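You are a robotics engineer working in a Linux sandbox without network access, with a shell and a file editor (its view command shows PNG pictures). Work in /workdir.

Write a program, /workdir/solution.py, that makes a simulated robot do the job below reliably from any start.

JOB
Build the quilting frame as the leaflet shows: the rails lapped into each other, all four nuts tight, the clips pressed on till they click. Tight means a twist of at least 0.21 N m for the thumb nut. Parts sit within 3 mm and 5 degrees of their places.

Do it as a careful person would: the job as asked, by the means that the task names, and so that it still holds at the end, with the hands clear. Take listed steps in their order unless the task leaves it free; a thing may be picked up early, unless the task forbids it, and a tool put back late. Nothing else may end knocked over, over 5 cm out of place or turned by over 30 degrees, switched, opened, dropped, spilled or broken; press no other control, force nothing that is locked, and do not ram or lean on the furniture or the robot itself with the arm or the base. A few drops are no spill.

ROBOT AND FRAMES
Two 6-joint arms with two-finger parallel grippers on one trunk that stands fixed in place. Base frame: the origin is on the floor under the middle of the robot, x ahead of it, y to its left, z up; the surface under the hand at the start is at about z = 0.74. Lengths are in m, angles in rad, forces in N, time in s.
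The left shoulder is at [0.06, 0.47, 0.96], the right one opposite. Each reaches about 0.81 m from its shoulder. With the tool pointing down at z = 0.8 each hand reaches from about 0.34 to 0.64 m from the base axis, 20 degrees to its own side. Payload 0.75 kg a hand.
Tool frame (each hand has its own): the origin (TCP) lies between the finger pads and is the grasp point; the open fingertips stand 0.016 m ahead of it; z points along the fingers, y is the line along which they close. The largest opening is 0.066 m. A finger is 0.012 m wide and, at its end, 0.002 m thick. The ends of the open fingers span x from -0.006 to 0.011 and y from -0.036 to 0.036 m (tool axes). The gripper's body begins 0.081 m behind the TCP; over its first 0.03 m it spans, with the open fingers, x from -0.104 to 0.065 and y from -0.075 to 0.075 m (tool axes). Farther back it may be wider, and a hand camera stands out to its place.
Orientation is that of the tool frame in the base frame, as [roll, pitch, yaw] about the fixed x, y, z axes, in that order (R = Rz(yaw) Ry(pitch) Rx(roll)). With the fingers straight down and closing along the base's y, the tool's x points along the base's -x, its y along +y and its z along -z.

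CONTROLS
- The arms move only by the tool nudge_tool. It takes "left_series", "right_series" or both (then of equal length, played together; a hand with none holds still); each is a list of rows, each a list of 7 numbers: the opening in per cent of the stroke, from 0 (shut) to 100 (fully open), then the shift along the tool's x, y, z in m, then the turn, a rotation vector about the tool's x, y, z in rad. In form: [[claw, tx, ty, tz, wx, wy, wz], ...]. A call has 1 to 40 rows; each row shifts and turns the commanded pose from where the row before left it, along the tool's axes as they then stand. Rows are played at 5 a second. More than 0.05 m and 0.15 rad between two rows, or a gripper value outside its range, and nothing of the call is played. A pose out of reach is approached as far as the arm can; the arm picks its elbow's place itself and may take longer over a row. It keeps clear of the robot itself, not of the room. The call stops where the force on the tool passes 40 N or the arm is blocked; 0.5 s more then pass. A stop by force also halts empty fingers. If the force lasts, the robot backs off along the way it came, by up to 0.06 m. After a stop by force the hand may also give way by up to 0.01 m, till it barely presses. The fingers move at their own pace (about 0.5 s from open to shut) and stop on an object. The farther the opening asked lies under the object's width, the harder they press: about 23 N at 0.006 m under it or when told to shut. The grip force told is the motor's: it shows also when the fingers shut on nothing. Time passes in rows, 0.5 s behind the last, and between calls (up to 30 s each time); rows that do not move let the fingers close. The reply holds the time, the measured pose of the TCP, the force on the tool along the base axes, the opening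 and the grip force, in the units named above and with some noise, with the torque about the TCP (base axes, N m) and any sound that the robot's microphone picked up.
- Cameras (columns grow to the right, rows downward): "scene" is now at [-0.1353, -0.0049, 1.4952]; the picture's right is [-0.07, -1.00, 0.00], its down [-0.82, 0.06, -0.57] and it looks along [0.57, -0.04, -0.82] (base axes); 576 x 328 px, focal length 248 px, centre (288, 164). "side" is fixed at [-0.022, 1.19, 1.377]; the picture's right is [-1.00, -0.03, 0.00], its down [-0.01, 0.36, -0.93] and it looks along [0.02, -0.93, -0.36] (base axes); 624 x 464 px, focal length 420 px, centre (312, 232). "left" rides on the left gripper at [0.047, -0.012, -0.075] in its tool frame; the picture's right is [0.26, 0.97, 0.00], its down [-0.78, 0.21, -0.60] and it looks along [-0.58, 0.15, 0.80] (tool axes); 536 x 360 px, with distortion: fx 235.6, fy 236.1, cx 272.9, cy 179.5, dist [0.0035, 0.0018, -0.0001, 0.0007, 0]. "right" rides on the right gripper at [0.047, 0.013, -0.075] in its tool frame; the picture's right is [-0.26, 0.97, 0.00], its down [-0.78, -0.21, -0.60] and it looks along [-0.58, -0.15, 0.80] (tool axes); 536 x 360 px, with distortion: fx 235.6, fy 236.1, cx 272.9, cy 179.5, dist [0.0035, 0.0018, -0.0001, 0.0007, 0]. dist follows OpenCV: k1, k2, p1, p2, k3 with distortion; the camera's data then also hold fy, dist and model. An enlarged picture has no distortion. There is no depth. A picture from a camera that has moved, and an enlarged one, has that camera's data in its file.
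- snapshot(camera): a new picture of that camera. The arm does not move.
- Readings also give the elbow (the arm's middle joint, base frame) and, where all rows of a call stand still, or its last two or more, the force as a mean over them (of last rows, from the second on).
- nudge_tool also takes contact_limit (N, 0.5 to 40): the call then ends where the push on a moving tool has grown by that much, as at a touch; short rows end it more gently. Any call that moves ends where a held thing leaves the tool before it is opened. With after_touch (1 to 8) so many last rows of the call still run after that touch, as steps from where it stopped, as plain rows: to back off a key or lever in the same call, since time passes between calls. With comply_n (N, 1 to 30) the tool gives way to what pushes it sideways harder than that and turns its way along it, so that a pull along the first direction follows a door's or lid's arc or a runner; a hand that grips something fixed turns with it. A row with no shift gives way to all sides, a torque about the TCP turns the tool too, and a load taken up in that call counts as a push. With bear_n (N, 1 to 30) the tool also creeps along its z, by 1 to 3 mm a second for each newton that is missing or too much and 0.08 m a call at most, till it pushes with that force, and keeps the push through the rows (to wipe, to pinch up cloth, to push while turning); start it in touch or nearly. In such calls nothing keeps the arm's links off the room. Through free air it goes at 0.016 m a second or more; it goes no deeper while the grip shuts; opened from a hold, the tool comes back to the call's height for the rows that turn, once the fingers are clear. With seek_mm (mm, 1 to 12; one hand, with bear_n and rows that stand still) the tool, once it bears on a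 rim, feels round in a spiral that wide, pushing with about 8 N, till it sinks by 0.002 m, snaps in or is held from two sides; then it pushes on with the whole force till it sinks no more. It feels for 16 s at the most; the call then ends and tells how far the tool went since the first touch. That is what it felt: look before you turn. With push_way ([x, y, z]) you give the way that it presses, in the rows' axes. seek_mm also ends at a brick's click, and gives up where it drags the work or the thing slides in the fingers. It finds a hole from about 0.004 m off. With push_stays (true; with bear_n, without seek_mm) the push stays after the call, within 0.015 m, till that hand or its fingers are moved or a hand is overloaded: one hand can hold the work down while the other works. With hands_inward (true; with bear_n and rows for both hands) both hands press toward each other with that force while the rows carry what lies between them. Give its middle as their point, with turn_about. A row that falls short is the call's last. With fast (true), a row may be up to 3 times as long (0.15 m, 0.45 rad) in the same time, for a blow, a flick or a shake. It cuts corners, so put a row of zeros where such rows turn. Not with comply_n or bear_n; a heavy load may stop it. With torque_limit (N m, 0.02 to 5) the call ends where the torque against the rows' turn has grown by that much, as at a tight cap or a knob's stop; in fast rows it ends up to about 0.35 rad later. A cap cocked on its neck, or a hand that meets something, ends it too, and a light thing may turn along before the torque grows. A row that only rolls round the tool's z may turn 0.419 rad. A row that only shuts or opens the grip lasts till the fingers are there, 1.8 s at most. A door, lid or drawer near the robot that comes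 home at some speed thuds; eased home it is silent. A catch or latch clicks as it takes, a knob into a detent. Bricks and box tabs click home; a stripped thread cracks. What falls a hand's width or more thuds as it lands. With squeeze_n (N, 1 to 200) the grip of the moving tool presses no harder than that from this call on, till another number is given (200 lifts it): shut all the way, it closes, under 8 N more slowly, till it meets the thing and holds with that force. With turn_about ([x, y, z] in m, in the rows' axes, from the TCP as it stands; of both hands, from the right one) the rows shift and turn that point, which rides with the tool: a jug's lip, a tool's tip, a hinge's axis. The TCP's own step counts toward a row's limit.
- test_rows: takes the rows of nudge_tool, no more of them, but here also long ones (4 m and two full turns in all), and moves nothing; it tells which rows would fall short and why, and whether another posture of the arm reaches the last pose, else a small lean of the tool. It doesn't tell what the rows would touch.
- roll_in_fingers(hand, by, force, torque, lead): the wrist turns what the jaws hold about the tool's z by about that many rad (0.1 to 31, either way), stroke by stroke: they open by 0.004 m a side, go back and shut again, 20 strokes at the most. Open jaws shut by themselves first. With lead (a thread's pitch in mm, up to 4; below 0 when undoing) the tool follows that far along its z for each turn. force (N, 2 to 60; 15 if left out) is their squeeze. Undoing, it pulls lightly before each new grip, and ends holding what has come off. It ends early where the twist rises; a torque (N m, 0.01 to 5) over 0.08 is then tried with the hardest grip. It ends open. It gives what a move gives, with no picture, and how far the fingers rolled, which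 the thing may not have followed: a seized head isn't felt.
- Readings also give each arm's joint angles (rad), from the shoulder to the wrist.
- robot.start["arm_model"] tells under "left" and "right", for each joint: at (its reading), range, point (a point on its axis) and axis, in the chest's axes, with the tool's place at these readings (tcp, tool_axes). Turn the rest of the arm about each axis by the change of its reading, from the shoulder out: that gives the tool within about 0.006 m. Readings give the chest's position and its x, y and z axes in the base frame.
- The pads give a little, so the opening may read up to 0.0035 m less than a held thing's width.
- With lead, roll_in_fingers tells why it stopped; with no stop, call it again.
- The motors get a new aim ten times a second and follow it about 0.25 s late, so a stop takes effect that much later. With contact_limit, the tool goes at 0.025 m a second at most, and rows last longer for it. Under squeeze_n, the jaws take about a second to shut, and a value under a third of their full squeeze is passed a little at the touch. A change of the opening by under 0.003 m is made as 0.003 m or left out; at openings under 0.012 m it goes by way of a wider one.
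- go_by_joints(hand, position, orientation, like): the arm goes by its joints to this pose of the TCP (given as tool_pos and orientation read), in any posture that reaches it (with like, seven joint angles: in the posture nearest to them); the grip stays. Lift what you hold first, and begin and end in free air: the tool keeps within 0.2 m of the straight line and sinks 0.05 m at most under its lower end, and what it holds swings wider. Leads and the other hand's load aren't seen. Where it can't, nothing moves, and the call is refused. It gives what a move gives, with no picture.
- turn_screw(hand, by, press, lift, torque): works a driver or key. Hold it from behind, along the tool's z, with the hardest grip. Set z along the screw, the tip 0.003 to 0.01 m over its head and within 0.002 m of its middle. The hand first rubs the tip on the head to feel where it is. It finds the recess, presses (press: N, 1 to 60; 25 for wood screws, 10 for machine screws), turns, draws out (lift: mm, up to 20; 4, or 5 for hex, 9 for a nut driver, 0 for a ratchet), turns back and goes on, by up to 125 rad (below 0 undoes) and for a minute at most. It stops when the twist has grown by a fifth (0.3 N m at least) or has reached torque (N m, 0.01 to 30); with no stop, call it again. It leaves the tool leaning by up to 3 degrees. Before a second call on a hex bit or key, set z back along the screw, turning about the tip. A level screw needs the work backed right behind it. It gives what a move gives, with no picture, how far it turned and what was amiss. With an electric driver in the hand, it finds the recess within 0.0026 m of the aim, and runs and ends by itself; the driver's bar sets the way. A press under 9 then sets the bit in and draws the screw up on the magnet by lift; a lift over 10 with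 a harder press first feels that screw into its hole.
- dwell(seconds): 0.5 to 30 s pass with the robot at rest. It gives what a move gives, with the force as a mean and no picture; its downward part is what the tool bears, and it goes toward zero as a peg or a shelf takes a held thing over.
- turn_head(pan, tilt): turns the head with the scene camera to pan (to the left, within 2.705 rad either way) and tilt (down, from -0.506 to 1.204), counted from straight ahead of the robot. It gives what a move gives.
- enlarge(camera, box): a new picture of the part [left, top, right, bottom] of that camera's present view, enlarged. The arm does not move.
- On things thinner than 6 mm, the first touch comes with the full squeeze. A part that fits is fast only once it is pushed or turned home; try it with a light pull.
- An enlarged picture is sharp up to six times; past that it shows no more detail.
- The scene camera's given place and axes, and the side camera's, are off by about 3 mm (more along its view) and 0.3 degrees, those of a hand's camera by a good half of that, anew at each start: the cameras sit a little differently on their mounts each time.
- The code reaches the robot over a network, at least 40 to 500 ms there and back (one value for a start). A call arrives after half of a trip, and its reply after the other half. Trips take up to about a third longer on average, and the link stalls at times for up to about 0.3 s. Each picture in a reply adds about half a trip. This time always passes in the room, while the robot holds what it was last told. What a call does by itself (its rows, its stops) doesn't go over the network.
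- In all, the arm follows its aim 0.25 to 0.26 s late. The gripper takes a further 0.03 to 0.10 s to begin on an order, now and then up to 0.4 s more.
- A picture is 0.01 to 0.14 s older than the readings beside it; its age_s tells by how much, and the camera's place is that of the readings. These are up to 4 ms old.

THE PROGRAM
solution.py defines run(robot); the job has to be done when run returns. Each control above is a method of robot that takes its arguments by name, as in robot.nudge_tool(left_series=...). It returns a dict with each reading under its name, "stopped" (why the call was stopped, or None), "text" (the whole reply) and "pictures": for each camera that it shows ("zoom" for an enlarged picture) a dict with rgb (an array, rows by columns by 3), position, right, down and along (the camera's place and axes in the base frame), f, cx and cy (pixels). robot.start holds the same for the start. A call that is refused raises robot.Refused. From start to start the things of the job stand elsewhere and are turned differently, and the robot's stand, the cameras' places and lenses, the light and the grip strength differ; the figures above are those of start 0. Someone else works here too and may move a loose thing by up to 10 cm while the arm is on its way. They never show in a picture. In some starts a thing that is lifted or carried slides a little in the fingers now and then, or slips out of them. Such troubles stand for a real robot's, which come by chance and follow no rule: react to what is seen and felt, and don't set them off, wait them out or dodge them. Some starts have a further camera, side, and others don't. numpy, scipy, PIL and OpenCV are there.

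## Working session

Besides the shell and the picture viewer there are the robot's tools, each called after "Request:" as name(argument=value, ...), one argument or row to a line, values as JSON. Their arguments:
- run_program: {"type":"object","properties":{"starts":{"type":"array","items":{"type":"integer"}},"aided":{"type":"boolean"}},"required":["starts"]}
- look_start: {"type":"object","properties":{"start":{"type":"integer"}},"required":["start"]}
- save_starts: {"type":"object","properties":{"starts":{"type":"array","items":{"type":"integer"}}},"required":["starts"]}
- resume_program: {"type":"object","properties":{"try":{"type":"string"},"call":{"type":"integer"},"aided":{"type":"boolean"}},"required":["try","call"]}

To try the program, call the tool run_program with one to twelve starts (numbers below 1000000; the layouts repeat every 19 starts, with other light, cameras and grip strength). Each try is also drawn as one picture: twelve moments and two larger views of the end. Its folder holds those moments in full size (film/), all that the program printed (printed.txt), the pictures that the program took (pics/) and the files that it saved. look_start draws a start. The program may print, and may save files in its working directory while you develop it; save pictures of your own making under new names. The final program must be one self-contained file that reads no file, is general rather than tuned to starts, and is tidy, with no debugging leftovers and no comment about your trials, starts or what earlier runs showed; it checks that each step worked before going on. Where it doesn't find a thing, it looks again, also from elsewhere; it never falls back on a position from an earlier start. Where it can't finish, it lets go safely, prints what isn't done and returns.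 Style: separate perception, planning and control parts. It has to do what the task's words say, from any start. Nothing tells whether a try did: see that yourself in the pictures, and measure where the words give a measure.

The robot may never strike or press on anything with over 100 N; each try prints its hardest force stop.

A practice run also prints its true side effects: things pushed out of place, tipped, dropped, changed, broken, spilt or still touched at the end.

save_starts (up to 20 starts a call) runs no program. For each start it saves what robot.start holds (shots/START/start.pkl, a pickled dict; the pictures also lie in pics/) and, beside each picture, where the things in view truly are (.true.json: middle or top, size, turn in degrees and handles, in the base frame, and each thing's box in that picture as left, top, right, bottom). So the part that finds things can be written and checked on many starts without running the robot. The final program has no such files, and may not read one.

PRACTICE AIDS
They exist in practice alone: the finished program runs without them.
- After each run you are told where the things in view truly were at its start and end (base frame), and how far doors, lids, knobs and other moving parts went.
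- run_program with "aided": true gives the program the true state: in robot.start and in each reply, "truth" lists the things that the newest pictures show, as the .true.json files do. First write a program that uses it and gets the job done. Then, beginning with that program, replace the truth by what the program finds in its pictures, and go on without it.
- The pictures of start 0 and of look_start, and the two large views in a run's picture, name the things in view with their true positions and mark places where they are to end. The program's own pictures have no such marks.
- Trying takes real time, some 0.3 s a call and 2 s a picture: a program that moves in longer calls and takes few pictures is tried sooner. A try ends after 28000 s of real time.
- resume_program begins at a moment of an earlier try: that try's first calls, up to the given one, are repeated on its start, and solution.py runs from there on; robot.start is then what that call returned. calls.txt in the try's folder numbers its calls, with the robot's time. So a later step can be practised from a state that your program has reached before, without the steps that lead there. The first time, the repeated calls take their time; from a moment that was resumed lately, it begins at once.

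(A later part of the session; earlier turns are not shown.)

```bash
cd /workdir && cat src/70_build.py
```

```text
class Builder:
    """Does the job, step by step, and checks each step."""

    PITCH = 1.25 * MM
    TWIST, LEAST_TWIST = 0.34, 0.23     # N m: what is aimed at, and what will do where the fingers keep slipping first

    def __init__(self, robot):
        self.scene = Scene()
        self.base, self.cameras = self.scene.base, Cameras(robot, self.scene.belief)
        self.arms = {hand: Arm(robot, hand) for hand in self.cameras.hands.values()}
        self.planner = Planner(self.scene, list(self.arms))
        self.steps, self.arm, self.held = leaflet(), None, None
        self.troubles = (Trouble, robot.Refused, ValueError, IndexError, cv2.error)

    # ---- Moving about

    def use(self, hand):
        """Makes a hand the working one; the other waits aside."""
        if self.arm is not self.arms[hand]:
            self.park()
            self.arm = self.arms[hand]

    def park(self):
        if self.arm:
            self.travel(self.planner.lookout(self.arm.hand))
            self.arm = None

    def travel(self, T):
        arm = self.arm
        if not self.held:
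            arm.opening = Arm.STROKE
        arm.restart()
        self.expect(arm.follow(self.planner.path(arm.hand, arm.aim, arm.hand.posture(T), self.held)))

    def move(self, T, step=0.006):
        self.expect(self.arm.line(T, step))

    def expect(self, arrived):
        if self.held and self.arm.empty():
            raise Slipped(f"the {self.held.kind.name} has left the fingers")
        self.arm.expect(arrived)

    # ---- Looking

    def watch(self, view, *bodies):
        evidence = self.scene.track(view, bodies)
        for body in bodies:
            if evidence.share(body, 1) < 0.4:
                body.doubtful = True
                raise Trouble(f"the {body.kind.name} isn't seen where it should be")

    def look(self, *bodies):
        self.watch(self.cameras.whole(self.arm.hand), *bodies)

    def side_views(self, points):
        """Close-ups of a place from idle hands and from the head."""
        idle = [hand for hand, arm in self.arms.items() if arm is not self.arm]
        return [self.cameras.close_up(owner, points, 0.06) for owner in [*idle, self.cameras.head]]

    def viewpoints(self, target, hand=None, skipped=0):
        """Takes a hand's camera to up to three places from which it sees a point, and yields the hand at each."""
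        hand = hand or self.planner.nearest_hand(target)
        self.use(hand)
        for T in np.roll(self.planner.vantages(hand, target), -skipped, 0)[:3]:
            self.travel(T)
            yield hand

    def find_base(self):
        """Finds the base anew, as it may have been pushed."""
        self.base.loosen(self.base.freedom())
        view = self.cameras.close_up(self.cameras.head, apply(self.base.pose(), BASE.corners), 0.03)
        self.scene.track(view, [self.base])

    def survey(self):
        self.park()
        self.scene.survey(self.cameras.overview())

    def look_round(self, targets, hand=None):
        """Looks at places with a hand's camera, which shows both the things there and the arm's errors."""
        for k, target in enumerate(targets):
            for view in map(self.cameras.whole, self.viewpoints(target, hand, k)):
                before, evidence = self.scene.belief.save(), self.scene.fit(view)
                shares = [evidence.share(body) for body in evidence.sought]
                if not shares or np.median(shares) > 0.6:
                    self.scene.search([view])
                    break
                self.scene.belief.restore(before)

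    def find_fingers(self, hand):
        """Finds how a hand's camera sits, from the picture in which the fingers show best."""
        belief, before, trials = self.scene.belief, self.scene.belief.save(), []
        backdrop = np.array([0.36, hand.kinematics.shoulder[1] / 6, TABLE])
        for view in map(self.cameras.whole, self.viewpoints(backdrop, hand)):
            trials.append((fit_view(belief, view, [], fingers=True).found[hand], belief.save()))
            belief.restore(before)
        belief.restore(max(trials, key=first)[1])

    def get_bearings(self):
        for hand in self.arms:
            self.use(hand)
        self.cameras.aim_head((0.45, -0.03, TABLE))
        self.survey()
        self.need_base()
        for hand in self.arms:
            self.find_fingers(hand)
            trays = [tray.pose()[:3, 3] for tray in self.scene.trays]
            tray = min(trays, key=lambda p: size(p - hand.kinematics.shoulder))
            self.look_round([tray + share * (self.base.middle() - tray) for share in (0.5, 0, 0, 1)], hand)

    def hunt(self, body):
        """Looks for a missing part with the hands' cameras, first where it was last."""
        targets = np.array([(x, y, TABLE) for x in (0.32, 0.5) for y in np.arange(-0.54, 0.55, 0.18)])
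        targets = [self.base.middle(), *targets[self.scene.on_table(targets, 0)]]
        for target in sorted(targets, key=lambda p: size(p - body.middle())):
            if not body.known:
                self.look_round([target])

    def need_base(self):
        if not self.base.known:
            self.hunt(self.base)
        if not self.base.known:
            raise Trouble("the base isn't seen")

    def examine(self, body):
        """Makes sure from nearby that a part is there, and finds which way up it lies."""
        middle, wholes, close_ups = body.middle(), [], []
        for hand in self.viewpoints(middle):
            wholes.append(self.cameras.whole(hand).kept())
            close_ups.append(self.cameras.close_up(hand, apply(body.pose(), body.kind.corners), 0.03).kept())
        body.doubtful = False
        if wholes and not self.scene.reconsider(body, wholes, close_ups):
            self.scene.phantoms.append((body.kind, middle))
            body.lose()
            raise Trouble(f"the {body.kind.name} isn't seen from nearby")

    # ---- Taking and leaving

    def approach(self, body, hold):
        """Brings the open fingers round a body, looking again at each stage."""
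        arm, watched = self.arm, [self.base, body] if body.parent else [body]
        planned = apply(body.pose(), body.kind.corners)
        self.travel(body.pose() @ hold @ pose(-Z * Planner.APPROACH))
        arm.opening = np.clip(span(body.kind, hold) + FINGER_ROOM, 0.034, Arm.STROKE)
        for gap in (0.055, 0.03, 0.025):
            self.look(*watched)
            if body in self.scene.loose() and np.abs(apply(body.pose(), body.kind.corners) - planned).max() > 0.007:
                body.doubtful = True
                raise Trouble(f"the {body.kind.name} doesn't lie as it seemed to")
            self.move(body.pose() @ hold @ pose(-Z * gap))
        T = body.pose() @ hold
        arm.settle(T @ pose(-Z * 0.025), PADS, 0.0012, 4)
        self.move(T @ pose(-Z * MM))
        miss = size(apply(arm.hand.pose(), PADS) - apply(T, PADS))
        if miss > 0.006 or arm.settle(T, PADS, MM, 3) > 0.003:
            self.planner.failures.append(T)
            raise Trouble(f"the fingers don't get round the {body.kind.name}")

    def close_on(self, body, hold=pose()):
        if abs(self.arm.grip(0) + MM - span(body.kind, hold)) > 0.004:
            self.planner.failures.append(self.arm.hand.pose())
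            raise Trouble(f"the fingers didn't close on the {body.kind.name}")

    def take(self, body, hand, hold, slant=pose()):
        self.use(hand)
        self.approach(body, hold @ slant)
        self.close_on(body, hold)
        local = inverse(hand.pose()) @ body.pose()
        local = turned(local, swing((local @ hold)[:3, 1], Y), PADS)
        local = shifted(local, -Y * apply(local @ hold, PADS)[1])
        body.put(hand.pose() @ local, doubt([1, 0.5, 1], [1.5, 2, 1]), hand)
        self.held = body

    def pick(self, body, hand, hold, slant=pose()):
        self.take(body, hand, hold, slant)
        for T in self.planner.way_out(hand, body):
            self.move(T)
        self.look(body)

    def let_go(self, parent=None):
        """Opens the hand and draws it back."""
        arm, body, self.held = self.arm, self.held, None
        if body:
            body.put(body.kind.settled(body.pose()), doubt([1, 1, 2], 2 * min(1, 0.1 / body.kind.extent[0])), parent)
        arm.grip(min(Arm.STROKE, max(arm.opening, arm.hand.width + FINGER_ROOM)))
        self.move(arm.hand.pose() @ pose(-Z * 0.045))

    def set_down(self, places, fees=0):
        body = self.held
        place = self.planner.placing(self.arm.hand, body, places, 0.04, fees)
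        self.travel(shifted(place, Z * 0.025) @ inverse(body.local()))
        self.find_load()
        self.move(shifted(place, Z * 0.008) @ inverse(body.local()))
        self.arm.settle(shifted(place, Z * 0.006) @ inverse(body.local()), PADS, 0.0012, 4)
        self.move(place @ inverse(body.local()), 0.002)
        self.let_go()
        self.look(body)

    def put_aside(self):
        self.find_load()
        self.held.doubtful = True
        self.set_down(*self.planner.refuges(self.held))

    def hand_over(self):
        """Passes a rail to the other hand, which takes it from the opposite side."""
        body, (giver, taker) = self.held, sorted(self.arms.values(), key=lambda arm: arm is not self.arm)
        place, hold = self.planner.meeting(body, taker.hand)
        self.travel(place @ inverse(body.local()))
        self.find_load()
        self.arm, self.held = taker, None
        try:
            self.take(body, taker.hand, hold)
        finally:
            self.arm, self.held = giver if self.held else taker, None
            with contextlib.suppress(Trouble):
                self.let_go()
                self.park()
            self.arm, self.held = self.arms[body.parent], body

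    def rescue(self, body):
        """Takes a part that lies awkwardly in any way and lays it in the open; a rail on its back is turned over."""
        body.doubtful = True
        self.pick(body, *self.planner.any_hold(body))
        if body.kind.long and body.local()[2, 2] > 0.3:
            self.hand_over()
        self.put_aside()

    def find_load(self):
        """Finds the load anew, as it may slide or swing in the fingers; tells whether it is held much as it was."""
        body, view = self.held, self.cameras.whole(self.arm.hand)
        body.loosen(doubt([0.8, 0, 0.8], [0, 1.5, 0]))
        if self.scene.track(view, [body]).share(body, 1) > 0.4:
            return True
        swung = [turned(body.local(), Y * angle * DEG, PADS) for angle in sorted(range(-90, 91, 6), key=abs)]
        self.scene.find_among(body, view.owner, swung, doubt([3, 1, 3], [2, 3, 1]), [view])
        return False

    def check_load(self):
        if not self.find_load():
            raise Trouble(f"the {self.held.kind.name} has swung in the fingers")

    # ---- Bringing the base within reach

    def draw_base_near(self, goal):
        """Slides the base by two studs, one in each hand."""
        holds = dict(zip(self.arms.values(), self.planner.stud_holds(goal)))
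        self.park()
        try:
            for self.arm, hold in holds.items():
                self.approach(self.base, hold)
                self.close_on(self.base)
                self.base.loosen(self.base.freedom() / 4)
            start = self.base.pose()
            way = difference(goal, start)
            shares = np.linspace(0, 1 + 0.003 / max(0.05, size(way[:3])), 30)[1:]
            places = [moved(start, share * way) for share in shares]
            grips = {arm: inverse(start) @ arm.hand.pose() for arm in holds}
            play({arm: arm.rows(arm.leading([arm.hand.posture(T @ grips[arm]) for T in places])) for arm in holds})
            a, b = [apply(start @ grips[arm], PADS) for arm in holds]
            c, d = [apply(arm.hand.pose(), PADS) for arm in holds]
            end = turned(start, Z * wrap(heading(d - c) - heading(b - a)), (a + b) / 2)
            self.base.slide(shifted(end, (c + d - a - b) / 2 * [1, 1, 0]))
        finally:
            for self.arm in holds:
                self.let_go()
                self.park()

    def bring_base_near(self, first_heading):
        for _ in range(3):
            goal = self.planner.work_place(first_heading)
            if goal is None:
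                return
            self.draw_base_near(goal)
            self.survey()

    # ---- Mounting

    def fetch(self, seat):
        """Gets a part into a hand that can put it on a seat, changing hand or grip on the way if need be."""
        for body in self.scene.parts:
            if body.kind is seat.kind and not body.known:
                self.hunt(body)
        for body in self.scene.loose(seat.kind):
            if body.doubtful:
                self.examine(body)
        for body in self.planner.candidates(seat):
            for _ in range(6):
                cost, hand, hold, station = self.planner.route(body, seat)
                if cost == np.inf:
                    break
                body.doubtful = not body.kind.upright(body.pose())
                self.pick(body, hand, hold)
                if station is None:
                    return
                self.set_down(station)
                if body.doubtful:
                    self.examine(body)
        if self.scene.loose(seat.kind):
            self.rescue(first(self.scene.loose(seat.kind)))
        else:
            self.scene.relent()
        raise Trouble(f"no {seat.kind.name} can be brought to its place")

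    def over(self, seat, rise):
        """The tool's pose that holds the load above a seat."""
        return shifted(self.base.pose() @ seat.place, Z * rise) @ inverse(self.held.local())

    def offsets(self, seat):
        """How far the bores or ends of the load are from where they belong."""
        return apply(self.held.pose(), seat.kind.marks) - apply(self.base.pose() @ seat.place, seat.kind.marks)

    def bring_over(self, seat):
        hand, body = self.arm.hand, self.held
        place = self.planner.placing(hand, body, self.base.pose() @ seat.place, seat.entry + 0.015)
        seat.place = inverse(self.base.pose()) @ place
        sight = (self.over(seat, 0) @ hand.mount)[:3, 2]
        beyond = unit(sight * [1, 1, 0]) * 0.05 * max(0, -sight[2] - 0.4) * body.kind.round
        self.travel(shifted(self.over(seat, seat.entry + 0.022), beyond))
        self.check_load()
        self.look(self.base)
        self.watch(self.cameras.close_up(hand, [*apply(place, body.kind.marks) + Z * seat.entry, body.middle()], 0.025))

    def put_on(self, seat):
        """Lowers the load onto a seat and leaves it there."""
        arm, body, seat.body = self.arm, self.held, None
        arm.clicked = False
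        with contextlib.suppress(Slipped):      # it may have dropped into its place
            for gate in seat.gates:
                self.pass_gate(seat, gate)
            tips = apply(seat.place @ inverse(body.local()), hand_cloud(0.024)[0][:4])
            self.move(self.over(seat, max(seat.rise, seat.place[2, 3] - tips[:, 2].min())), 0.004)
            if seat.kind is SHORT_RAIL:
                self.wiggle(seat, -0.002, 0.005)
            if seat.push:
                arm.press(self.over(seat, 0), seat.push)
        seat.body, seat.clicked = body, arm.clicked and seat.kind is CLIP
        self.let_go(self.base)

    def pass_gate(self, seat, gate):
        """Lowers the load past a height at which it may catch; if it does, feels round, then lifts it and aims anew."""
        arm, body = self.arm, self.held

        def caught():
            return self.offsets(seat)[:, 2].max() > gate - 0.003

        for attempt in range(8):
            if not caught():
                return
            short = -arm.hand.pose()[:3, 2] * [MM, MM, 0]   # a leaning hand slides forward when it meets something
            if attempt or gate == seat.entry:
                self.move(shifted(self.over(seat, gate + 0.005), short))
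                self.check_load()
                body.loosen(doubt([0.6, 0.15, 0.6], [0.4, 1.2, 0.2]))
                self.scene.fit_all(self.side_views(apply(body.pose(), body.kind.marks)))
                arm.settle(shifted(self.over(seat, gate + 0.002), short), apply(body.local(), body.kind.marks), 0.0005)
            self.move(shifted(self.over(seat, gate - 0.006), short), 0.002)
            if caught() and body.kind.round and attempt:
                arm.seek()
                self.find_base()
            elif caught() and not body.kind.round and (attempt > 1 or gate != seat.entry):
                self.wiggle(seat, gate - 0.006, 0.004 + MM * min(attempt, 4))
            self.base.loosen(self.base.freedom() / 5)
            if gate == seat.entry and not caught():
                self.check_load()
        if caught():
            raise Trouble(f"the {body.kind.name} doesn't go on")

    def wiggle(self, seat, rise, reach):
        """Stirs the load over its seat while it bears lightly on what it has caught on."""
        T, middle, length = self.over(seat, rise), self.held.middle(), max(0.15, seat.kind.extent[0])
        phases = np.linspace(0, 2 * np.pi, 37)[1:, None]
        sways = reach * np.minimum(1, 2 * np.sin(phases / 2)) * np.sin(phases * [4, 3, 5])
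        poses = [shifted(turned(T, Z * spin / length, middle), [x, y, 0]) for x, y, spin in sways]
        self.expect(self.arm.follow([self.arm.hand.posture(T) for T in poses]))
        self.find_base()

    def inspect(self, seat, rise):
        """Tells whether a part that was let go sits at its place, and less than so high above its seat."""
        body, kind = seat.body, seat.kind
        elsewhere = self.viewpoints(apply(self.base.pose() @ seat.place, kind.middle))
        hands = itertools.chain([self.arm.hand] if self.arm else [], elsewhere)
        for hand, reach in zip(hands, (1, 1, 2, 4)):
            self.find_base()
            corners = apply(self.base.pose() @ seat.place, kind.corners)
            views = [self.cameras.close_up(hand, corners, 0.08), *self.side_views(corners)]
            sigmas = kind.doubt(seat.place, 0.8 * reach, reach)
            if self.scene.find_among(body, self.base, seat.perches(), sigmas, views):
                offsets = apply(body.local(), kind.corners) - apply(seat.place, kind.corners)
                shift = offsets.mean(axis=0)
                if shift[2] > -0.002:
                    return size(shift[:2]) < 0.0028 and (shift[2] if kind.round else offsets[:, 2].max()) < rise
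        seat.body = None
        body.lose()
        raise Trouble(f"the {kind.name} isn't seen at its place")

    def press_home(self, seat):
        """Presses a clip that sits loosely on its rail with the shut fingertips."""
        clip = seat.body
        hand, hold = self.planner.best_hold(clip)
        self.use(hand)
        top = shifted(hold, Z * (CLIP.height - apply(hold, hand_cloud(0)[0])[:, 2].min()))
        self.travel(shifted(clip.pose() @ top, Z * 0.04))
        self.look(self.base, clip)
        self.arm.grip(0)
        self.move(shifted(clip.pose() @ top, Z * 0.004))
        self.arm.settle(shifted(clip.pose() @ top, Z * 0.003), PADS, MM, 4)
        self.arm.clicked = False
        self.arm.press(shifted(clip.pose() @ top, -Z * seat.rise), seat.push + 4)
        seat.clicked = self.arm.clicked
        self.move(shifted(hand.pose(), Z * 0.03))
        self.arm.grip(Arm.STROKE)
        if not seat.clicked and not self.inspect(seat, MM):
            self.planner.failures.append(clip.pose() @ hold)
            raise Trouble("the clip doesn't click on")

    # ---- Tightening

    def tighten(self, seat):
        """Runs a nut down stroke by stroke, then twists it tight."""
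        nut = seat.body
        on_stud = pose([*seat.place[:2, 3], nut.local()[2, 3]])
        nut.put(self.base.pose() @ on_stud, doubt([0.3, 0.3, 0.6], 0.1), self.base)
        hand, arc = self.planner.stroke(nut)
        self.use(hand)
        self.approach(nut, arc[0])
        down, enough = False, self.TWIST
        for count in range(14 + 480 // len(arc)):
            height = nut.local()[2, 3] - seat.place[2, 3]
            if down and height < 0.002:
                seat.twist = self.twist(nut, arc)
                if seat.twist > enough:
                    self.let_go()
                    return
                down, enough = seat.twist > 0.12, max(self.LEAST_TWIST, enough - 0.03 * (seat.twist > 0.18))
            else:
                down = self.spin(nut, arc, 1 if height < 0.0015 else len(arc))
            if self.off_centre(nut, arc) > 0.009:
                raise Trouble("the fingers slid off the nut")
            reached = np.argmax(np.sum((nut.pose() @ arc)[:, :3, 1] * hand.pose()[:3, 1], axis=1))
            self.arm.grip(span(NUT) + FINGER_ROOM)
            self.arm.affirm()
            self.expect(self.arm.follow([hand.posture(nut.pose() @ T) for T in arc[reached::-1]]))
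            nut.anchor[2, 3] -= min(self.PITCH * reached / 48, max(0, nut.local()[2, 3] - seat.place[2, 3]))
            nut.loosen(doubt([0, 0, 0.3 + 0.7 * down], 0))
            self.base.loosen(self.base.freedom() / 4)
            self.look(self.base)
            if down or count % 4 == 3:
                self.scene.fit_all(self.side_views(nut.middle()))
            if self.arm.settle(nut.pose() @ arc[0], PADS, MM, 4) > 0.003:
                raise Trouble("the fingers don't get round the nut")
        raise Trouble("the nut doesn't get tight")

    def off_centre(self, nut, arc):
        """How far the hand has strayed from turning about a nut's axis."""
        return size((apply(self.arm.hand.pose() @ inverse(arc[0]), NUT.middle) - nut.middle())[:2])

    def spin(self, nut, arc, stride):
        """Turns a loose nut by a stroke, feeling its twist after each stride; tells whether it resists."""
        arm, postures = self.arm, [self.arm.hand.posture(shifted(nut.pose() @ T, -Z * MM)) for T in arc]
        self.close_on(nut)
        for k in range(1, len(arc), stride):
            if not arm.follow(postures[k:k + stride], torque_limit=0.16) or arm.twist(nut.middle()) > 0.17:
                return True
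        return False

    def twist(self, nut, arc):
        """Turns a nut on in small steps till it is tight; gives the greatest twist beyond the arm's own friction."""
        arm, twists, greatest = self.arm, [0], 0
        angles = np.arange(3, min(7.5 * (len(arc) - 1), 70), 3) * DEG
        poses = [turned(nut.pose() @ arc[0], -Z * angle, nut.middle()) for angle in angles]
        self.move(poses[0])
        idle = arm.twist(nut.middle())
        self.close_on(nut)
        for T in poses[1:]:
            self.move(T)
            twists.append(arm.twist(nut.middle()) - idle)
            greatest = max(greatest, np.mean(twists[-2:]))
            if greatest > self.TWIST or self.off_centre(nut, arc) > 0.005:
                break
        return greatest

    # ---- The whole job

    def withdraw(self):
        """Takes the working hand straight out of whatever it is among, with its load if it still has it."""
        arm = self.arm
        arm.restart()
        if self.held:
            arm.grip(0)
            if arm.empty():
                self.held.lose()
                self.held = None
        if self.held:
            rise = Planner.CLEAR_HEIGHT - 0.015 - self.held.kind.bounds(self.held.pose())[0][2]
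            self.move(shifted(arm.hand.pose(), Z * max(0, rise)), 0.005)
        elif arm.hand.pose()[2, 3] < Planner.CLEAR_HEIGHT + 0.01:
            self.let_go()

    def recover(self):
        """Gets the hands clear and empty, and takes stock."""
        if self.arm:
            with contextlib.suppress(Trouble):      # where there is no straight way out, the hand swings up
                self.withdraw()
        self.survey()
        if self.held:
            self.use(self.held.parent)
            self.put_aside()

    def persist(self, action, *arguments):
        """Carries out an action, taking stock and beginning it anew after each trouble."""
        for attempt in itertools.count():
            try:
                if attempt:
                    self.recover()
                return action(*arguments)
            except self.troubles as trouble:
                if attempt == 14:
                    raise
                print(f"Trying again, as {trouble}.")

    def fill(self, seat):
        """Puts a part on a seat, checks that it sits there, and fastens it."""
        self.need_base()
        if not seat.body:
            self.fetch(seat)
            self.bring_over(seat)
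            self.put_on(seat)
        for attempt in itertools.count():
            if seat.clicked or self.inspect(seat, seat.rise + 0.002):
                break
            if attempt == 3:
                raise Trouble(f"the {seat.kind.name} doesn't go down")
            self.take(seat.body, *self.planner.best_hold(seat.body))
            self.put_on(seat)
        if seat.kind is NUT:
            self.tighten(seat)
        else:
            if seat.kind is CLIP and not seat.clicked:
                self.press_home(seat)
            seat.body.put(self.base.pose() @ seat.place, seat.kind.doubt(seat.place, [0.6, 0.6, 0.3], 0.4), self.base)
        seat.done = True

    def build(self):
        self.persist(self.get_bearings)
        self.persist(self.bring_base_near, heading(self.base.pose()[:3, 0]))
        self.assemble()

    def assemble(self):
        for step in self.steps:
            for seat in sorted([seat for seat in step if not seat.done], key=self.planner.ease):
                self.persist(self.fill, seat)
        self.persist(self.park)

    def give_up(self):
        """Leaves the hands empty and clear, as far as that can be done."""
        for action in (self.recover, self.park):
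            with contextlib.suppress(*self.troubles):
                self.persist(action)

    def report(self):
        seats = [seat for step in self.steps for seat in step]
        left = collections.Counter(seat.kind.name for seat in seats if not seat.done)
        if left:
            return "Not done: " + ", ".join(f"{count} x {name}" for name, count in left.items()) + "."
        twists = ", ".join(f"{seat.twist:.2f}" for seat in seats if seat.kind is NUT)
        clicks = sum(seat.clicked for seat in seats)
        return f"The frame is built. The nuts took {twists} N m; {clicks} clips were heard to click."


def run(robot):
    builder = Builder(robot)
    try:
        builder.build()
    except builder.troubles as trouble:
        print(f"Stopped, as {trouble}.")
        builder.give_up()
    print(builder.report())
```

```bash
cd /workdir && cat src/50_plan.py; cat tmp/lint.py
```

```text
# ======================================================================================
# Planning
# ======================================================================================

class Seat:
    """A part's place on the base.

    Its gates are the heights above it at which the part has to fit over something.
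    Put on loosely, the part stays `rise` above it; it is pressed on with up to `push` newtons.
    """

    def __init__(self, kind, at, gates, yaw=0, rise=0, push=0):
        self.kind, self.place = kind, pose(np.multiply(at, MM), rotation(Z * yaw * DEG))
        self.gates, self.entry, self.rise = np.multiply(gates, MM), gates[0] * MM, rise * MM
        self.push, self.body, self.clicked, self.twist, self.done = push, None, False, 0, False

    def perches(self):
        """The poses in which its part may have come to rest, also with one end higher than the other."""
        rises = list(dict.fromkeys([self.rise, 0, self.rise / 2, *self.gates[::-1]]))
        if self.kind.round:
            return [shifted(self.place, Z * rise) for rise in rises]
        length = size(self.kind.marks[0] - self.kind.marks[1])
        return [shifted(self.place @ pose(axes=rotation(Y * (a - b) / length)), Z * (a + b) / 2)
                for a, b in itertools.product(rises, repeat=2)]


def leaflet():
    """The seats, step by step."""
    return [[Seat(LEG, (x, y, 20), (94, 76)) for x, y in CORNERS],
            [Seat(LONG_RAIL, (0, y, 80), (34, 16)) for y in (-75, 75)],
            [Seat(SHORT_RAIL, (x, 0, 80), (26, 16, 8), 90) for x in (-110, 110)],
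            [Seat(WASHER, (x, y, 96), (18,)) for x, y in CORNERS],
            [Seat(NUT, (x, y, 101), (13,), rise=7.5) for x, y in CORNERS],
            [Seat(CLIP, (x, y, 82), (14,), yaw, rise=3, push=30)
             for x, y, yaw in ((0, 75, 0), (0, -75, 0), (110, 0, 90), (-110, 0, 90))]]


def grip_pose(point, depth, tilt, facing=0):
    """The tool's pose with a point so deep inside its pads' lowest edge, leaning with the camera underneath."""
    axes = rotation(Z * facing) @ rotation(Y * (np.pi - tilt))
    on_pads = [2.5 * MM + max(0, 5 * MM - depth) * np.clip(tilt / (25 * DEG), -1, 1), 0, 0.016 - depth]
    return pose(point - axes @ on_pads, axes)


def span(kind, hold=pose()):
    """The width of a thing between the fingers; the base is held by a stud."""
    return 0.008 if kind is BASE else kind.extent[np.argmax(np.abs(hold[..., :3, 1]), axis=-1)]


class Grips:
    """Ways to hold a thing: the tool's poses in its axes, for each of its symmetries, and their costs.

    A spot is a point and its depth in the pads, in mm, a cost, and the thing's axis along which the fingers close.
    At places where the thing isn't yet, the symmetries are gone through in strides.
    """

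    def __init__(self, symmetries, spots, tilts=(-25, -12, 0, 10, 20, 28, 35, 41, 46, 51, 56), stride=1):
        self.poses = symmetries[:, None] @ np.array([
            pose(np.multiply(point, MM), rotation(swing(Y, axis))) @ grip_pose(0 * X, depth * MM, tilt * DEG)
            for point, depth, _, axis in spots for tilt in tilts])
        self.costs, self.stride = np.repeat([spot[2] for spot in spots], len(tilts)), stride


GRIPS = {LEG: Grips(LEG.symmetries, [((0, 0, 53), 7, 0, Y)]),
         LONG_RAIL: Grips(LONG_RAIL.symmetries, [((x, 0, 9.5), 6.5, (x / 50) ** 2, Y) for x in range(-50, 51, 25)]),
         SHORT_RAIL: Grips(SHORT_RAIL.symmetries, [((x, 0, 9.5), 6.5, (x / 36) ** 2, Y) for x in range(-36, 37, 18)]),
         WASHER: Grips(WASHER.symmetries, [((0, 0, 2.5), 4, 0, Y), ((0, 0, 3), 2, 0.5, Y)]),
         NUT: Grips(NUT.symmetries, [((0, 0, 10.5), 4.5, 0, Y)]),
         CLIP: Grips(CLIP.symmetries, [((0, 0, 11), 6, 0, Y)]),
         BASE: Grips(NUT.symmetries, [((0, 0, 55), 14, 0, Y)])}
RAIL_SPOTS = [((0, 0, 8), 5, 0, Y), ((0, 0, 8), 3, 0, Z), ((0, 0, 8), 3, 0, -Z)]
ALL_ROUND = {kind: Grips(kind.symmetries, spots, range(0, 360, 15), 18 if kind.round else 1) for kind, spots in {
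    LEG: [((0, 0, 52), 6, 0, Y), ((0, 0, 30), 7, 3, Z)],
    LONG_RAIL: RAIL_SPOTS,
    SHORT_RAIL: RAIL_SPOTS,
    WASHER: [((0, 0, 2.5), 3, 0, Y)],
    NUT: [((0, 0, 9), 5, 0, Y)],
    CLIP: [((0, 0, 8.5), 5, 0, Y), ((0, -11, 13), 5, 0.5, X), ((0, 11, 13), 5, 0.5, X)]}.items()}
FINGER_ROOM, PADS = 0.014, Z * 0.01


def leaning(tools):
    return 0.4 * np.arccos(np.clip(-tools[..., 2, 2], -1, 1)) ** 2


def hand_blocks(opening):
    """Boxes that fill the hand but for its fingertips."""
    finger = [((-6, 11), (1, 8), (-10, 4)), ((-14, 17), (3, 17), (-35, -10)), ((-24, 26), (6, 32), (-70, -35))]
    return Hand.HOUSING + [Block(xs, side * np.add(ys, opening / 2 / MM), zs, DARK)
                           for xs, ys, zs in finger for side in (-1, 1)]


def hand_cloud(opening):
    """Points on the hand, and the room that each should have."""
    tip, neck, root = np.array([[(-2, 0, 16), (7.5, 0, 16), (7.5, 3.5, 16), (-2, 3.5, 16)],
                                [(-25, 6, -46), (27, 6, -46), (24, 30, -46), (-20, 30, -46)],
                                [(-24, 8, -65), (27, 8, -65), (24, 44, -65), (-8, 44, -65)]]) * MM
    sections = [tip + share * (neck - tip) for share in (0, 0.1, 0.25, 0.42, 0.6, 0.8, 1)] + [root]
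    points = on_fingers(np.vstack(sections), opening)
    for block in Hand.HOUSING:
        counts = 2 + ((block.high - block.low) / (0.022, 0.022, 1)).astype(int)
        lines = map(np.linspace, block.low, block.high, counts)
        points.append(np.stack(np.meshgrid(*lines), -1).reshape(-1, 3))
    points = np.vstack(points)
    return points, np.interp(-points[:, 2], [-0.016, 0.07], [0.004, 0.014])


def room(points, things, within=0.02):
    """How far each point is from the nearest of some things, as far as that lies within a bound."""
    free, (x, y, z) = np.full(points.shape[:-1], within), np.moveaxis(points, -1, 0).copy()
    for thing in things:
        T = thing.pose()
        solids = thing.kind.solids if thing.kind not in KIT else [thing.kind.hull]
        low, high = np.add(thing.kind.bounds(T), [[-within], [within]])
        near = (x > low[0]) & (x < high[0]) & (y > low[1]) & (y < high[1]) & (z < high[2])
        if near.any():
            local = apply(inverse(T), points[near])
            free[near] = np.min([free[near], *(solid.distance(local) for solid in solids)], axis=0)
    return free


def apply_all(poses, points):
    return points @ np.swapaxes(poses[..., :3, :3], -1, -2) + poses[..., None, :3, 3]


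class Planner:
    """Chooses hands, grips, places and paths. The lower a cost, the better; an infinite one can't be done."""

    CLEAR_HEIGHT = 0.88
    APPROACH = 0.085

    def __init__(self, scene, hands):
        self.scene, self.hands, self.failures = scene, hands, []

    def strain(self, hand, tools):
        """The cost of postures in which the arm moves inexactly."""
        kinematics = hand.kinematics
        q = kinematics.solve(tools)
        elbow, wrist = q[..., 2] - kinematics.lean, q[..., 4]
        cost = ((1 - elbow).clip(0) / 0.38) ** 3 + ((0.6 - wrist).clip(0) / 0.3) ** 2 + 0.03 * q[..., 5] ** 2
        return np.where((kinematics.slack(q) > 0.05) & (elbow > 0.4), cost, np.inf), q

    def crowding(self, tools, opening, body):
        """The cost of coming near the table or other things than the body that is handled."""
        cloud, wanted = hand_cloud(opening)
        points = apply_all(tools, cloud)
        raised = points + Z * np.interp(wanted, [0.004, 0.008], [0.003, 0])[:, None]    # fingertips may skim a top
        others, loose = [thing for thing in self.scene.things() if thing is not body], self.scene.loose()
        firm = np.minimum(room(raised, [thing for thing in others if thing not in loose]), raised[..., 2] - TABLE)
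        free = np.minimum(room(raised, [thing for thing in others if thing in loose]), firm)
        lack, jam = (1 - free / wanted).max(axis=-1).clip(0), (wanted / 4 - firm).max(axis=-1).clip(0) / MM
        shafts = np.vstack(np.linspace(STUDS, STUDS - Z * 0.08, 8))
        studs = apply_all(np.linalg.inv(tools) @ self.scene.base.pose(), shafts)
        impaled = np.min([block.distance(studs).min(axis=-1) for block in hand_blocks(opening)], axis=0) < 0.005
        return np.where(((wanted - free).max(axis=-1) > 0.011) | (jam > 3) | impaled, np.inf, 5 * lack ** 2 + 3 * jam)

    def handling(self, hand, tools, body, widths, rise, thorough=True):
        """The cost of taking or leaving a body, so wide, with the tool at these poses, with the ways in and out."""
        cost, q = self.strain(hand, tools)
        able = np.isfinite(cost) & (tools[..., 2, 2] < -0.2)
        if not thorough or not able.any():
            return np.where(able, cost + leaning(tools), np.inf)
        tools, q, worst, widths = tools[able], q[able], cost[able], np.broadcast_to(widths, able.shape)[able]
        behind = [tools @ pose(-Z * self.APPROACH * share) for share in (0, 0.2, 0.4, 0.7, 1)]
        for other, weight in ((pose(Z * rise) @ tools, 1), (behind[2], 0.5), (behind[4], 0.3)):
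            strain, posture = self.strain(hand, other)
            worst = np.maximum(worst, np.where(np.abs(posture - q).max(axis=-1) < 1, weight * strain, np.inf))
        for width in np.unique(widths):
            chosen, opening = widths == width, width + FINGER_ROOM
            upward = [self.crowding(pose(Z * lift) @ tools[chosen], opening, body).clip(0, 8) for lift in (0.025, 0.05)]
            worst[chosen] += np.max([self.crowding(T[chosen], opening, body) for T in behind] + upward, axis=0)
        for T in self.failures:
            same_place = np.linalg.norm(tools[:, :3, 3] - T[:3, 3], axis=1) < 0.025
            worst += same_place * np.exp(2 * (np.sum(tools[:, :3, :3] * T[:3, :3], axis=(1, 2)) - 3))
        cost[able], cost[~able] = worst + leaning(tools), np.inf
        return cost

    def holds(self, body, grips, places, rise, stride=1, thorough=True):
        """For each place, hand and grip the least cost of handling the body there, and the symmetry that gives it."""
        tools, widths = places[..., None, None, :, :] @ grips.poses[::stride], span(body.kind, grips.poses[0])
        costs = np.stack([self.handling(hand, tools, body, widths, rise, thorough) for hand in self.hands], -3)
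        return costs.min(axis=-2) + grips.costs / 2, costs.argmin(axis=-2)

    def rough_holds(self, body, grips, places):
        """For each of many places the costs of all holds, regardless of what is in the way."""
        costs = [self.holds(body, grips, places[k:k + 30], 0, grips.stride, thorough=False)[0]
                 for k in range(0, len(places), 30)]
        return np.vstack(costs).reshape(len(places), -1)

    def best_hold(self, body):
        """The hand and the tool's pose, in a body's axes, with which it is best reached where it is."""
        costs, symmetries = self.holds(body, GRIPS[body.kind], body.pose(), 0.05)
        hand, grip = best = np.unravel_index(np.argmin(costs), costs.shape)
        if costs[best] == np.inf:
            raise Trouble(f"the {body.kind.name} is out of reach")
        return self.hands[hand], GRIPS[body.kind].poses[symmetries[best], grip]

    def any_hold(self, body):
        """A hand, a hold and a slant from it, with which a part that is hemmed in can just be pinched."""
        kind, T, random = body.kind, body.pose(), np.random.default_rng(len(self.failures))
        usable, best = [hold for hold in np.vstack(ALL_ROUND[kind].poses) if (T @ hold)[2, 2] < -0.3], (np.inf,)
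        for hand in self.hands * 8:
            liberties = random.uniform(-1, 1, (200, 4))
            along, up, rolls, spins = (liberties * [0.06 * kind.long, 0.45 * kind.extent.min(), 0.45, 0.35 * kind.small]).T
            holds = np.array([shifted(random.choice(usable), X * x + T[2, :3] * abs(z)) for x, z in zip(along, up)])
            slants = np.array([turned(pose(), X * roll + Z * spin, PADS) for roll, spin in zip(rolls, spins)])
            costs = self.handling(hand, T @ holds @ slants, body, span(kind, holds), 0.04) + np.sum(liberties ** 2, 1)
            best = min(best, (costs.min(), hand, holds[costs.argmin()], slants[costs.argmin()]), key=first)
        if best[0] == np.inf:
            raise Trouble(f"the {kind.name} can't be got at")
        return best[1:]

    def meeting(self, body, taker):
        """A pose in the air in which the other hand can take a held rail by its top, and that hand's hold."""
        given, random = inverse(body.local()), np.random.default_rng(0)
        beside = apply(given, PADS)[0] - np.copysign(0.045, apply(given, PADS)[0])
        holds = [grip_pose(np.array([beside, 0, 0.0095]), 0.0065, 0, facing) for facing in (0, np.pi)]
        places = np.tile(pose(), (20000, 1, 1))
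        places[:, :3, :3] = Rotation.random(len(places), random).as_matrix()
        places[:, :3, 3] = random.uniform((0.33, -0.15, 1.03), (0.48, 0.15, 1.12), (len(places), 3))
        costs = np.array([sum(self.strain(hand, places @ tool @ pose(-Z * gap))[0] for gap in (0, self.APPROACH)
                              for hand, tool in ((body.parent, given), (taker, hold))) for hold in holds])
        hold, place = best = np.unravel_index(np.argmin(costs), costs.shape)
        if costs[best] == np.inf:
            raise Trouble("the hands can't meet")
        return places[place], holds[hold]

    def way_out(self, hand, body):
        """The poses by which a hand lifts a body: straight up, but first aside where a rail hangs over it."""
        T, rails = hand.pose(), self.scene.rails()
        points = np.vstack([apply(T, hand_cloud(hand.width)[0]), apply(body.pose(), body.kind.cloud())])

        def clearance(step):
            way = np.vstack([np.linspace(0 * Z, step, 5), step + np.linspace(0 * Z, Z * 0.07, 8)]) + Z * 0.006
            return room(points + way[:, None], rails, 0.002).min()

        fenced_in = body.kind.small and room(body.middle()[None], [self.scene.base], 0.03)[0] < 0.025
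        if clearance(0 * Z) > 0 and not fenced_in:
            return [shifted(T, Z * 0.035)]
        around = [rotation(Z * angle) @ X * reach for reach in (0.01, 0.02, 0.04) for angle in spread(2 * np.pi, 0.4)]
        step = max([0 * Z, *around, -T[:3, 2] * self.APPROACH], key=clearance)
        return [shifted(T, step + Z * 0.006), shifted(T, step * [1, 1, 0] + Z * 0.085)]

    def nearest_hand(self, point):
        return min(self.hands, key=lambda hand: size(hand.kinematics.shoulder - point))

    def stations(self, body, aside):
        """Free places, up to so far to either side, on which a body stands firmly, and their costs."""
        kind, base, rails = body.kind, self.scene.base.pose(), self.scene.rails() * (body.kind is SHORT_RAIL)
        steps = np.arange(-20, 21)
        grid = np.meshgrid(steps * STUDS[0, 0] / 4, steps * STUDS[0, 1] / 3, 0)
        spots = apply(base, np.stack(grid, -1).reshape(-1, 3))
        spots = spots[self.scene.on_table(spots, 0.04) & (spots[:, 0] < 0.62) & (np.abs(spots[:, 1]) < aside)]
        yaws = heading(base[:3, 0]) + np.arange(0, 1 if kind.round else 180, 15) * DEG
        places = np.array([pose(spot, rotation(Z * yaw)) for spot in spots for yaw in yaws])
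        foot = np.unique(kind.cloud(0.003 + kind.extent[0] / 40) * [1, 1, 0], axis=0)
        sole = np.min([solid.distance(foot + Z * MM) for solid in kind.solids], axis=0) < 0.1 * MM
        quarters = np.all(foot[:, None, :2] * np.sign(CORNERS) > 0.12 * kind.extent[:2], axis=2)
        points = apply_all(places, foot)
        places[:, 2, 3] = self.scene.levels(points, rails, 0.008).max(axis=1)
        borne = sole & (self.scene.levels(points, rails, -0.003) > places[:, 2, 3:] - 2 * MM)
        things = [thing for thing in self.scene.things() if thing is not body]
        free = np.minimum(room(apply_all(places, foot + Z * 0.02), things),
                          room(apply_all(places, foot + Z * 0.068), self.scene.rails())).min(axis=1)
        good = (borne @ quarters).all(axis=1) & (free > 0.008) & self.scene.on_table(points, -0.03).all(axis=1)
        if not good.any():
            raise Trouble(f"there is no room to put the {kind.name} down")
        return places[good], (2.5 + 30 * (0.02 - free) + 1 - borne.sum(axis=1) / sole.sum())[good]

    def turning_stations(self, body):
        """Stations at which a body lies in any rest, or leans so little that it tips upright, and their costs."""
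        kind, random = body.kind, np.random.default_rng(len(self.failures))
        leans = {NUT: [25 * Y], CLIP: [35 * X, 38 * Y], LONG_RAIL: [42 * X], SHORT_RAIL: [42 * X]}.get(kind, [])
        attitudes = [(R, 0) for R in kind.rests]
        attitudes += [(rotation(side * lean * DEG), 1) for lean in leans for side in (-1, 1)]
        places, fees = self.stations(body, 0.6)
        fees += 1.5 * ~self.scene.on_table(places[:, :3, 3], 0.08)
        fees += 20 * (0.08 - room(places[:, :3, 3] + Z * 0.09, [self.scene.base, *self.scene.mounted(*KIT)], 0.08))
        fees += self.rough_holds(body, GRIPS[kind], places).min(axis=1)
        chosen = random.choice(np.argsort(fees)[:1 + len(fees) // 2], 200)
        spins = random.uniform(0, 2 * np.pi, 200) if kind.round else random.integers(2, size=200) * np.pi
        return (np.array([kind.resting(T[:3, 3], heading(T[:3, 0]) + spin, R)
                          for T, spin in zip(places[chosen], spins) for R, _ in attitudes]),
                np.array([fee + extra for fee in fees[chosen] for _, extra in attitudes]))

    def refuges(self, body):
        """Stations for a load however it is held, if need be as it hangs from an upright hand, and their costs."""
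        (rests, fees), (spots, more) = self.turning_stations(body), self.stations(body, 0.6)
        hanging = grip_pose(0 * X, 0, 0) @ body.local()
        spots = spots @ shifted(hanging, -Z * min(0, body.kind.bounds(hanging)[0][2]))
        return np.vstack([rests, spots]), np.append(fees + 4 * ~body.kind.upright(rests), more + 12)

    def route(self, body, seat, direct=False):
        """The cheapest way of a loose body to a seat, if need be by stations, where hand and grip may change.

        Gives its cost and its first stage: the hand, the tool's pose in the body's axes, and the station if any.
        """
        kind, goal, rise = body.kind, shifted(self.scene.base.pose() @ seat.place, Z * 0.004)[None], seat.entry + 0.015
        stage = self.first_stage(body, GRIPS[kind], goal, np.zeros(1), np.ones(1, bool), rise)
        if direct or stage[0] < 3.5:
            return stage
        if kind.upright(body.pose()):
            places, fees = self.stations(body, 0.33)
            fees = np.append(0, fees)
            stage = self.first_stage(body, GRIPS[kind], np.vstack([goal, places]), fees, fees == 0, rise)
            if stage[0] < 12:
                return stage
        places, fees = self.turning_stations(body)
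        return min(stage, self.first_stage(body, ALL_ROUND[kind], places, fees, kind.upright(places), 0.04), key=first)

    def candidates(self, seat):
        """The loose parts that suit a seat: first any that lie in the way on the base, then the easiest."""
        def rank(body):
            return room(body.middle()[None], [self.scene.base], 0.04)[0] > 0.035, self.route(body, seat, True)[0]

        return sorted(self.scene.loose(seat.kind), key=rank)

    def ease(self, seat):
        return -min([self.route(body, seat, True)[0] for body in self.scene.loose(seat.kind)], default=0)

    def first_stage(self, body, grips, places, fees, goals, rise):
        """Finds the cheapest chain of up to three places that ends at a goal; each is checked only when chosen."""
        start, symmetries = self.holds(body, grips, body.pose(), 0.04)
        costs, checked = self.rough_holds(body, grips, places), np.zeros(len(places), bool)
        while True:
            onward = [np.where(goals, fees, np.inf)]
            for _ in range(2):
                by_hold = (costs + onward[-1][:, None]).min(axis=0)
                onward.append(fees + np.where(goals, 0, (costs + by_hold).min(axis=1)))
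            chain = []
            while len(chain) < 3 and not goals[chain].any():
                taking = costs[chain[-1]] if chain else start.ravel()
                chain.append(np.argmin((taking + costs).min(axis=1) + onward[2 - len(chain)]))
            totals = start + costs[chain[0]].reshape(start.shape) + onward[2][chain[0]]
            if checked[chain].all() or totals.min() == np.inf:
                hand, grip = best = np.unravel_index(np.argmin(totals), totals.shape)
                station = places[chain[0]] if fees[chain[0]] else None
                return totals[best], self.hands[hand], grips.poses[symmetries[best], grip], station
            for k in chain:
                costs[k] = self.holds(body, grips, places[k], rise if goals[k] else 0.04, grips.stride)[0].ravel()
            checked[chain] = True

    def placing(self, hand, body, places, rise, fees=0):
        """The best of some places for a held body, turned as suits the arm."""
        poses, hold = np.reshape(places, (-1, 1, 4, 4)) @ body.kind.symmetries, inverse(body.local())
        costs = np.reshape(fees, (-1, 1)) + np.vstack([
            self.handling(hand, pose(Z * 0.004) @ poses[k:k + 30] @ hold, body, span(body.kind, hold), rise)
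            for k in range(0, len(poses), 30)])
        if not np.isfinite(costs).any():
            raise Trouble(f"the {body.kind.name} can't be put down as it is held")
        return poses[np.unravel_index(np.argmin(costs), costs.shape)]

    def stroke(self, nut):
        """The hand and the tool's poses, in a nut's axes, for the best clockwise stroke."""
        grips, best = GRIPS[NUT], (-np.inf, None, None)
        spins = np.array([pose(axes=rotation(-Z * angle * DEG)) for angle in np.arange(0, 360, 7.5)])
        for hand, grip in itertools.product(self.hands, grips.poses[0]):
            tools = nut.pose() @ spins @ grip
            costs, q = self.handling(hand, tools, nut, span(NUT), 0.01) + leaning(tools), hand.kinematics.solve(tools)
            costs[np.abs(q - np.roll(q, 1, 0)).max(axis=1) > 0.5] = np.inf
            for begin, count in itertools.product(np.flatnonzero(np.isfinite(costs)), (5, 7, 9, 13, 17, 25)):
                arc = (begin + np.arange(count)) % len(spins)
                best = max(best, (1.5 * np.log(count) - costs[arc].max(), hand, spins[arc] @ grip), key=first)
        if best[1] is None:
            raise Trouble("no hand can turn the nut")
        return best[1:]

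    def remoteness(self, places):
        """The cost of building with the base at these poses: small parts come from the right, rails from the left."""
        def stretch(hand, points, lean=0.0):
            reach = np.linalg.norm((points - hand.kinematics.shoulder)[..., :2], axis=-1)
            return ((reach - lean - 0.49).clip(0) / 0.055) ** 3

        studs = apply_all(places, STUDS)
        middles, ways = (studs + np.roll(studs, 1, -2)) / 2, unit(studs - np.roll(studs, 1, -2))
        (left_clip, left_rail), (right_clip, right_rail) = [
            [np.minimum(stretch(hand, middles + lean * ways), stretch(hand, middles - lean * ways))
             for lean in (0.11, 0.15)]
            for hand in self.hands]
        return np.sum(2 * stretch(self.hands[1], studs, 0.14) + np.minimum(right_clip, left_clip + 4)
                      + np.minimum(left_rail, right_rail + 2), axis=-1)

    def work_place(self, first_heading):
        """A place in better reach to which the base can be slid, turned but little from how it first stood; or None."""
        T = self.scene.base.pose()
        grid = np.meshgrid(np.arange(-0.2, 0.04, 0.008), np.arange(-0.1, 0.1, 0.008), np.arange(-24, 25, 3) * DEG)
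        steps = np.vstack([np.zeros(3), np.stack(grid, -1).reshape(-1, 3)])

        def slid(share, chosen):
            places = np.tile(T, (len(chosen), 1, 1))
            places[:, :3, :3] = Rotation.from_rotvec(share * steps[chosen] * Z).as_matrix() @ T[:3, :3]
            places[:, :2, 3] += share * steps[chosen, :2]
            return places

        ends = slid(1, np.arange(len(steps)))
        overhang = (max(self.scene.table[0, 0] + 0.015, 0.255) - apply_all(ends, STUDS)[..., 0]).clip(0)
        turn = wrap(heading(T[:3, 0]) + steps[:, 2] - first_heading)
        costs = self.remoteness(ends) + np.sum((overhang / 0.018) ** 3, axis=1)
        costs += 8 * np.linalg.norm(steps * [1, 1, 0.2], axis=1)
        for clip in self.scene.loose(CLIP):     # the fingers' rack needs room beside it
            rack = apply(clip.pose(), np.linspace(-0.075 * Y, 0.075 * Y, 7))
            gaps = np.linalg.norm((apply_all(ends, STUDS)[:, :, None] - rack)[..., :2], axis=-1).min(axis=(1, 2))
            costs += ((0.055 - gaps).clip(0) / 0.01) ** 2
        better = np.flatnonzero((costs < costs[0] - 3) & (np.abs(turn) < 23 * DEG))
        things = self.scene.trays + self.scene.loose() + [self.scene.easel, self.scene.platform]
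        rim = np.unique(BASE.cloud(0.02) * [1, 1, 0], axis=0)
        rim = rim[(np.abs(rim[:, :2]) > BASE.extent[:2] / 2 - MM).any(axis=1)] + Z * 0.004
        present = room(apply(T, rim), things).min()
        for share in np.linspace(1, 0.1, 10):
            free = room(apply_all(slid(share, better), rim), things).min(axis=1)
            better = better[free > min(0.01, present - 2 * MM + 0.02 * share)]
        return ends[better[np.argmin(costs[better])]] if len(better) else None

    def stud_holds(self, goal):
        """For each hand the tool's pose, in the base's axes, at one of the two nearest studs."""
        base, grips = self.scene.base, GRIPS[BASE]
        near = sorted(STUDS * [1, 1, 0], key=lambda stud: apply(base.pose(), stud)[0])[:2]
        near.sort(key=lambda stud: -apply(base.pose(), stud)[1])
        chosen = []
        for hand, stud, other in zip(self.hands, near, near[::-1]):
            holds = pose(stud) @ grips.poses
            costs = sum(self.handling(hand, tools, base, span(BASE), 0.07) + self.crowding(tools, 0.05, None)
                        + leaning(tools) for tools in (base.pose() @ holds, goal @ holds))
            inward = (apply_all(holds, hand_cloud(0.05)[0]) - stud) @ unit(other - stud)
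            costs[inward.max(axis=-1) > size(other - stud) / 2 - 0.008] = np.inf
            if not np.isfinite(costs).any():
                raise Trouble("the base's studs can't be gripped")
            chosen.append(holds[np.unravel_index(np.argmin(costs), costs.shape)])
        return chosen

    def lookout(self, hand):
        """The pose in which an idle hand waits, with its camera on the work."""
        side = np.sign(hand.kinematics.shoulder[1])
        return grip_pose(np.array([0.43, 0.55 * side, 1.0]), 0, 55 * DEG, -83 * DEG * side)

    def vantages(self, hand, target, distance=0.31):
        """Poses of the tool from which its camera sees a point, each from another side."""
        outward, found = heading(target - hand.kinematics.shoulder), []
        for facing, tilt in np.array([(0, -10), (40, 10), (-40, 0), (0, 20), (70, -20), (-70, -20)]) * DEG:
            T = grip_pose(target, 0, tilt, outward + facing)
            T = shifted(T, target - apply(T @ hand.mount, Z * distance))
            if self.strain(hand, T)[0] < 1:
                found.append(T)
        return found

    def path(self, hand, start, goal, load=None):
        """Postures from start to goal, with the shoulder raised as far as hand and load need to clear everything."""
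        cloud = hand_cloud(0.066)[0]
        cloud = cloud if load is None else np.vstack([cloud, apply(load.local(), load.kind.cloud(0.03))])
        shares = np.linspace(0, 1, 25)
        postures, lifts = start + shares[:, None] * (goal - start), np.zeros(len(shares))
        for k, q in enumerate(postures):
            while lifts[k] < 0.7:
                points = apply(hand.kinematics.forward(q - lifts[k] * np.eye(6)[1]), cloud)
                easel = room(points, [self.scene.easel] if self.scene.easel else [], 0.03).min()
                if points[:, 2].min() > self.CLEAR_HEIGHT and easel > 0.02:
                    break
                lifts[k] += 0.02
        postures[:, 1] -= ndimage.uniform_filter1d(ndimage.maximum_filter1d(lifts, 5), 5)
        postures = np.vstack([start, postures, goal])
        steps = np.linalg.norm(np.diff(postures, axis=0) * [1, 1.2, 0.7, 0.45, 0.45, 0.45], axis=1)
        lengths = np.append(0, np.cumsum(steps))
        eased = (1 - np.cos(np.linspace(0, np.pi, 4 + int(lengths[-1] / 0.05))[1:])) / 2
        return np.transpose([np.interp(eased * lengths[-1], lengths, joint) for joint in postures.T])
import ast,re,collections
s=open('/workdir/solution.py').read(); t=ast.parse(s); words=collections.Counter(re.findall(r'\w+',s))
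names={n.name for n in ast.walk(t) if isinstance(n,(ast.FunctionDef,ast.ClassDef))}|{n.id for n in ast.walk(t) if isinstance(n,ast.Name) and isinstance(n.ctx,ast.Store)}|{n.attr for n in ast.walk(t) if isinstance(n,ast.Attribute) and isinstance(n.ctx,ast.Store)}
print('unused',[n for n in names if words[n]<2])
for f in ast.walk(t):
    if isinstance(f,ast.FunctionDef):
        st={n.id for n in ast.walk(f) if isinstance(n,ast.Name) and isinstance(n.ctx,ast.Store)}|{a.arg for a in f.args.args}; ld={n.id for n in ast.walk(f) if isinstance(n,ast.Name) and isinstance(n.ctx,ast.Load)}
        if st-ld-{'_','self'}: print(f.name,st-ld-{'_','self'})
L=s.split('\n'); print(len(L),'lines; >120:',sum(len(l)>120 for l in L),'>130:',sum(len(l)>130 for l in L))
for k,l in enumerate(L):
    if re.match(r'(def|class) |# ====',l) and not L[k-1].startswith('#') and (L[k-1] or (L[k-2] and not L[k-2].startswith('#')) or not L[k-3] and not L[k-2]): print('blank',k+1,l[:40])
```

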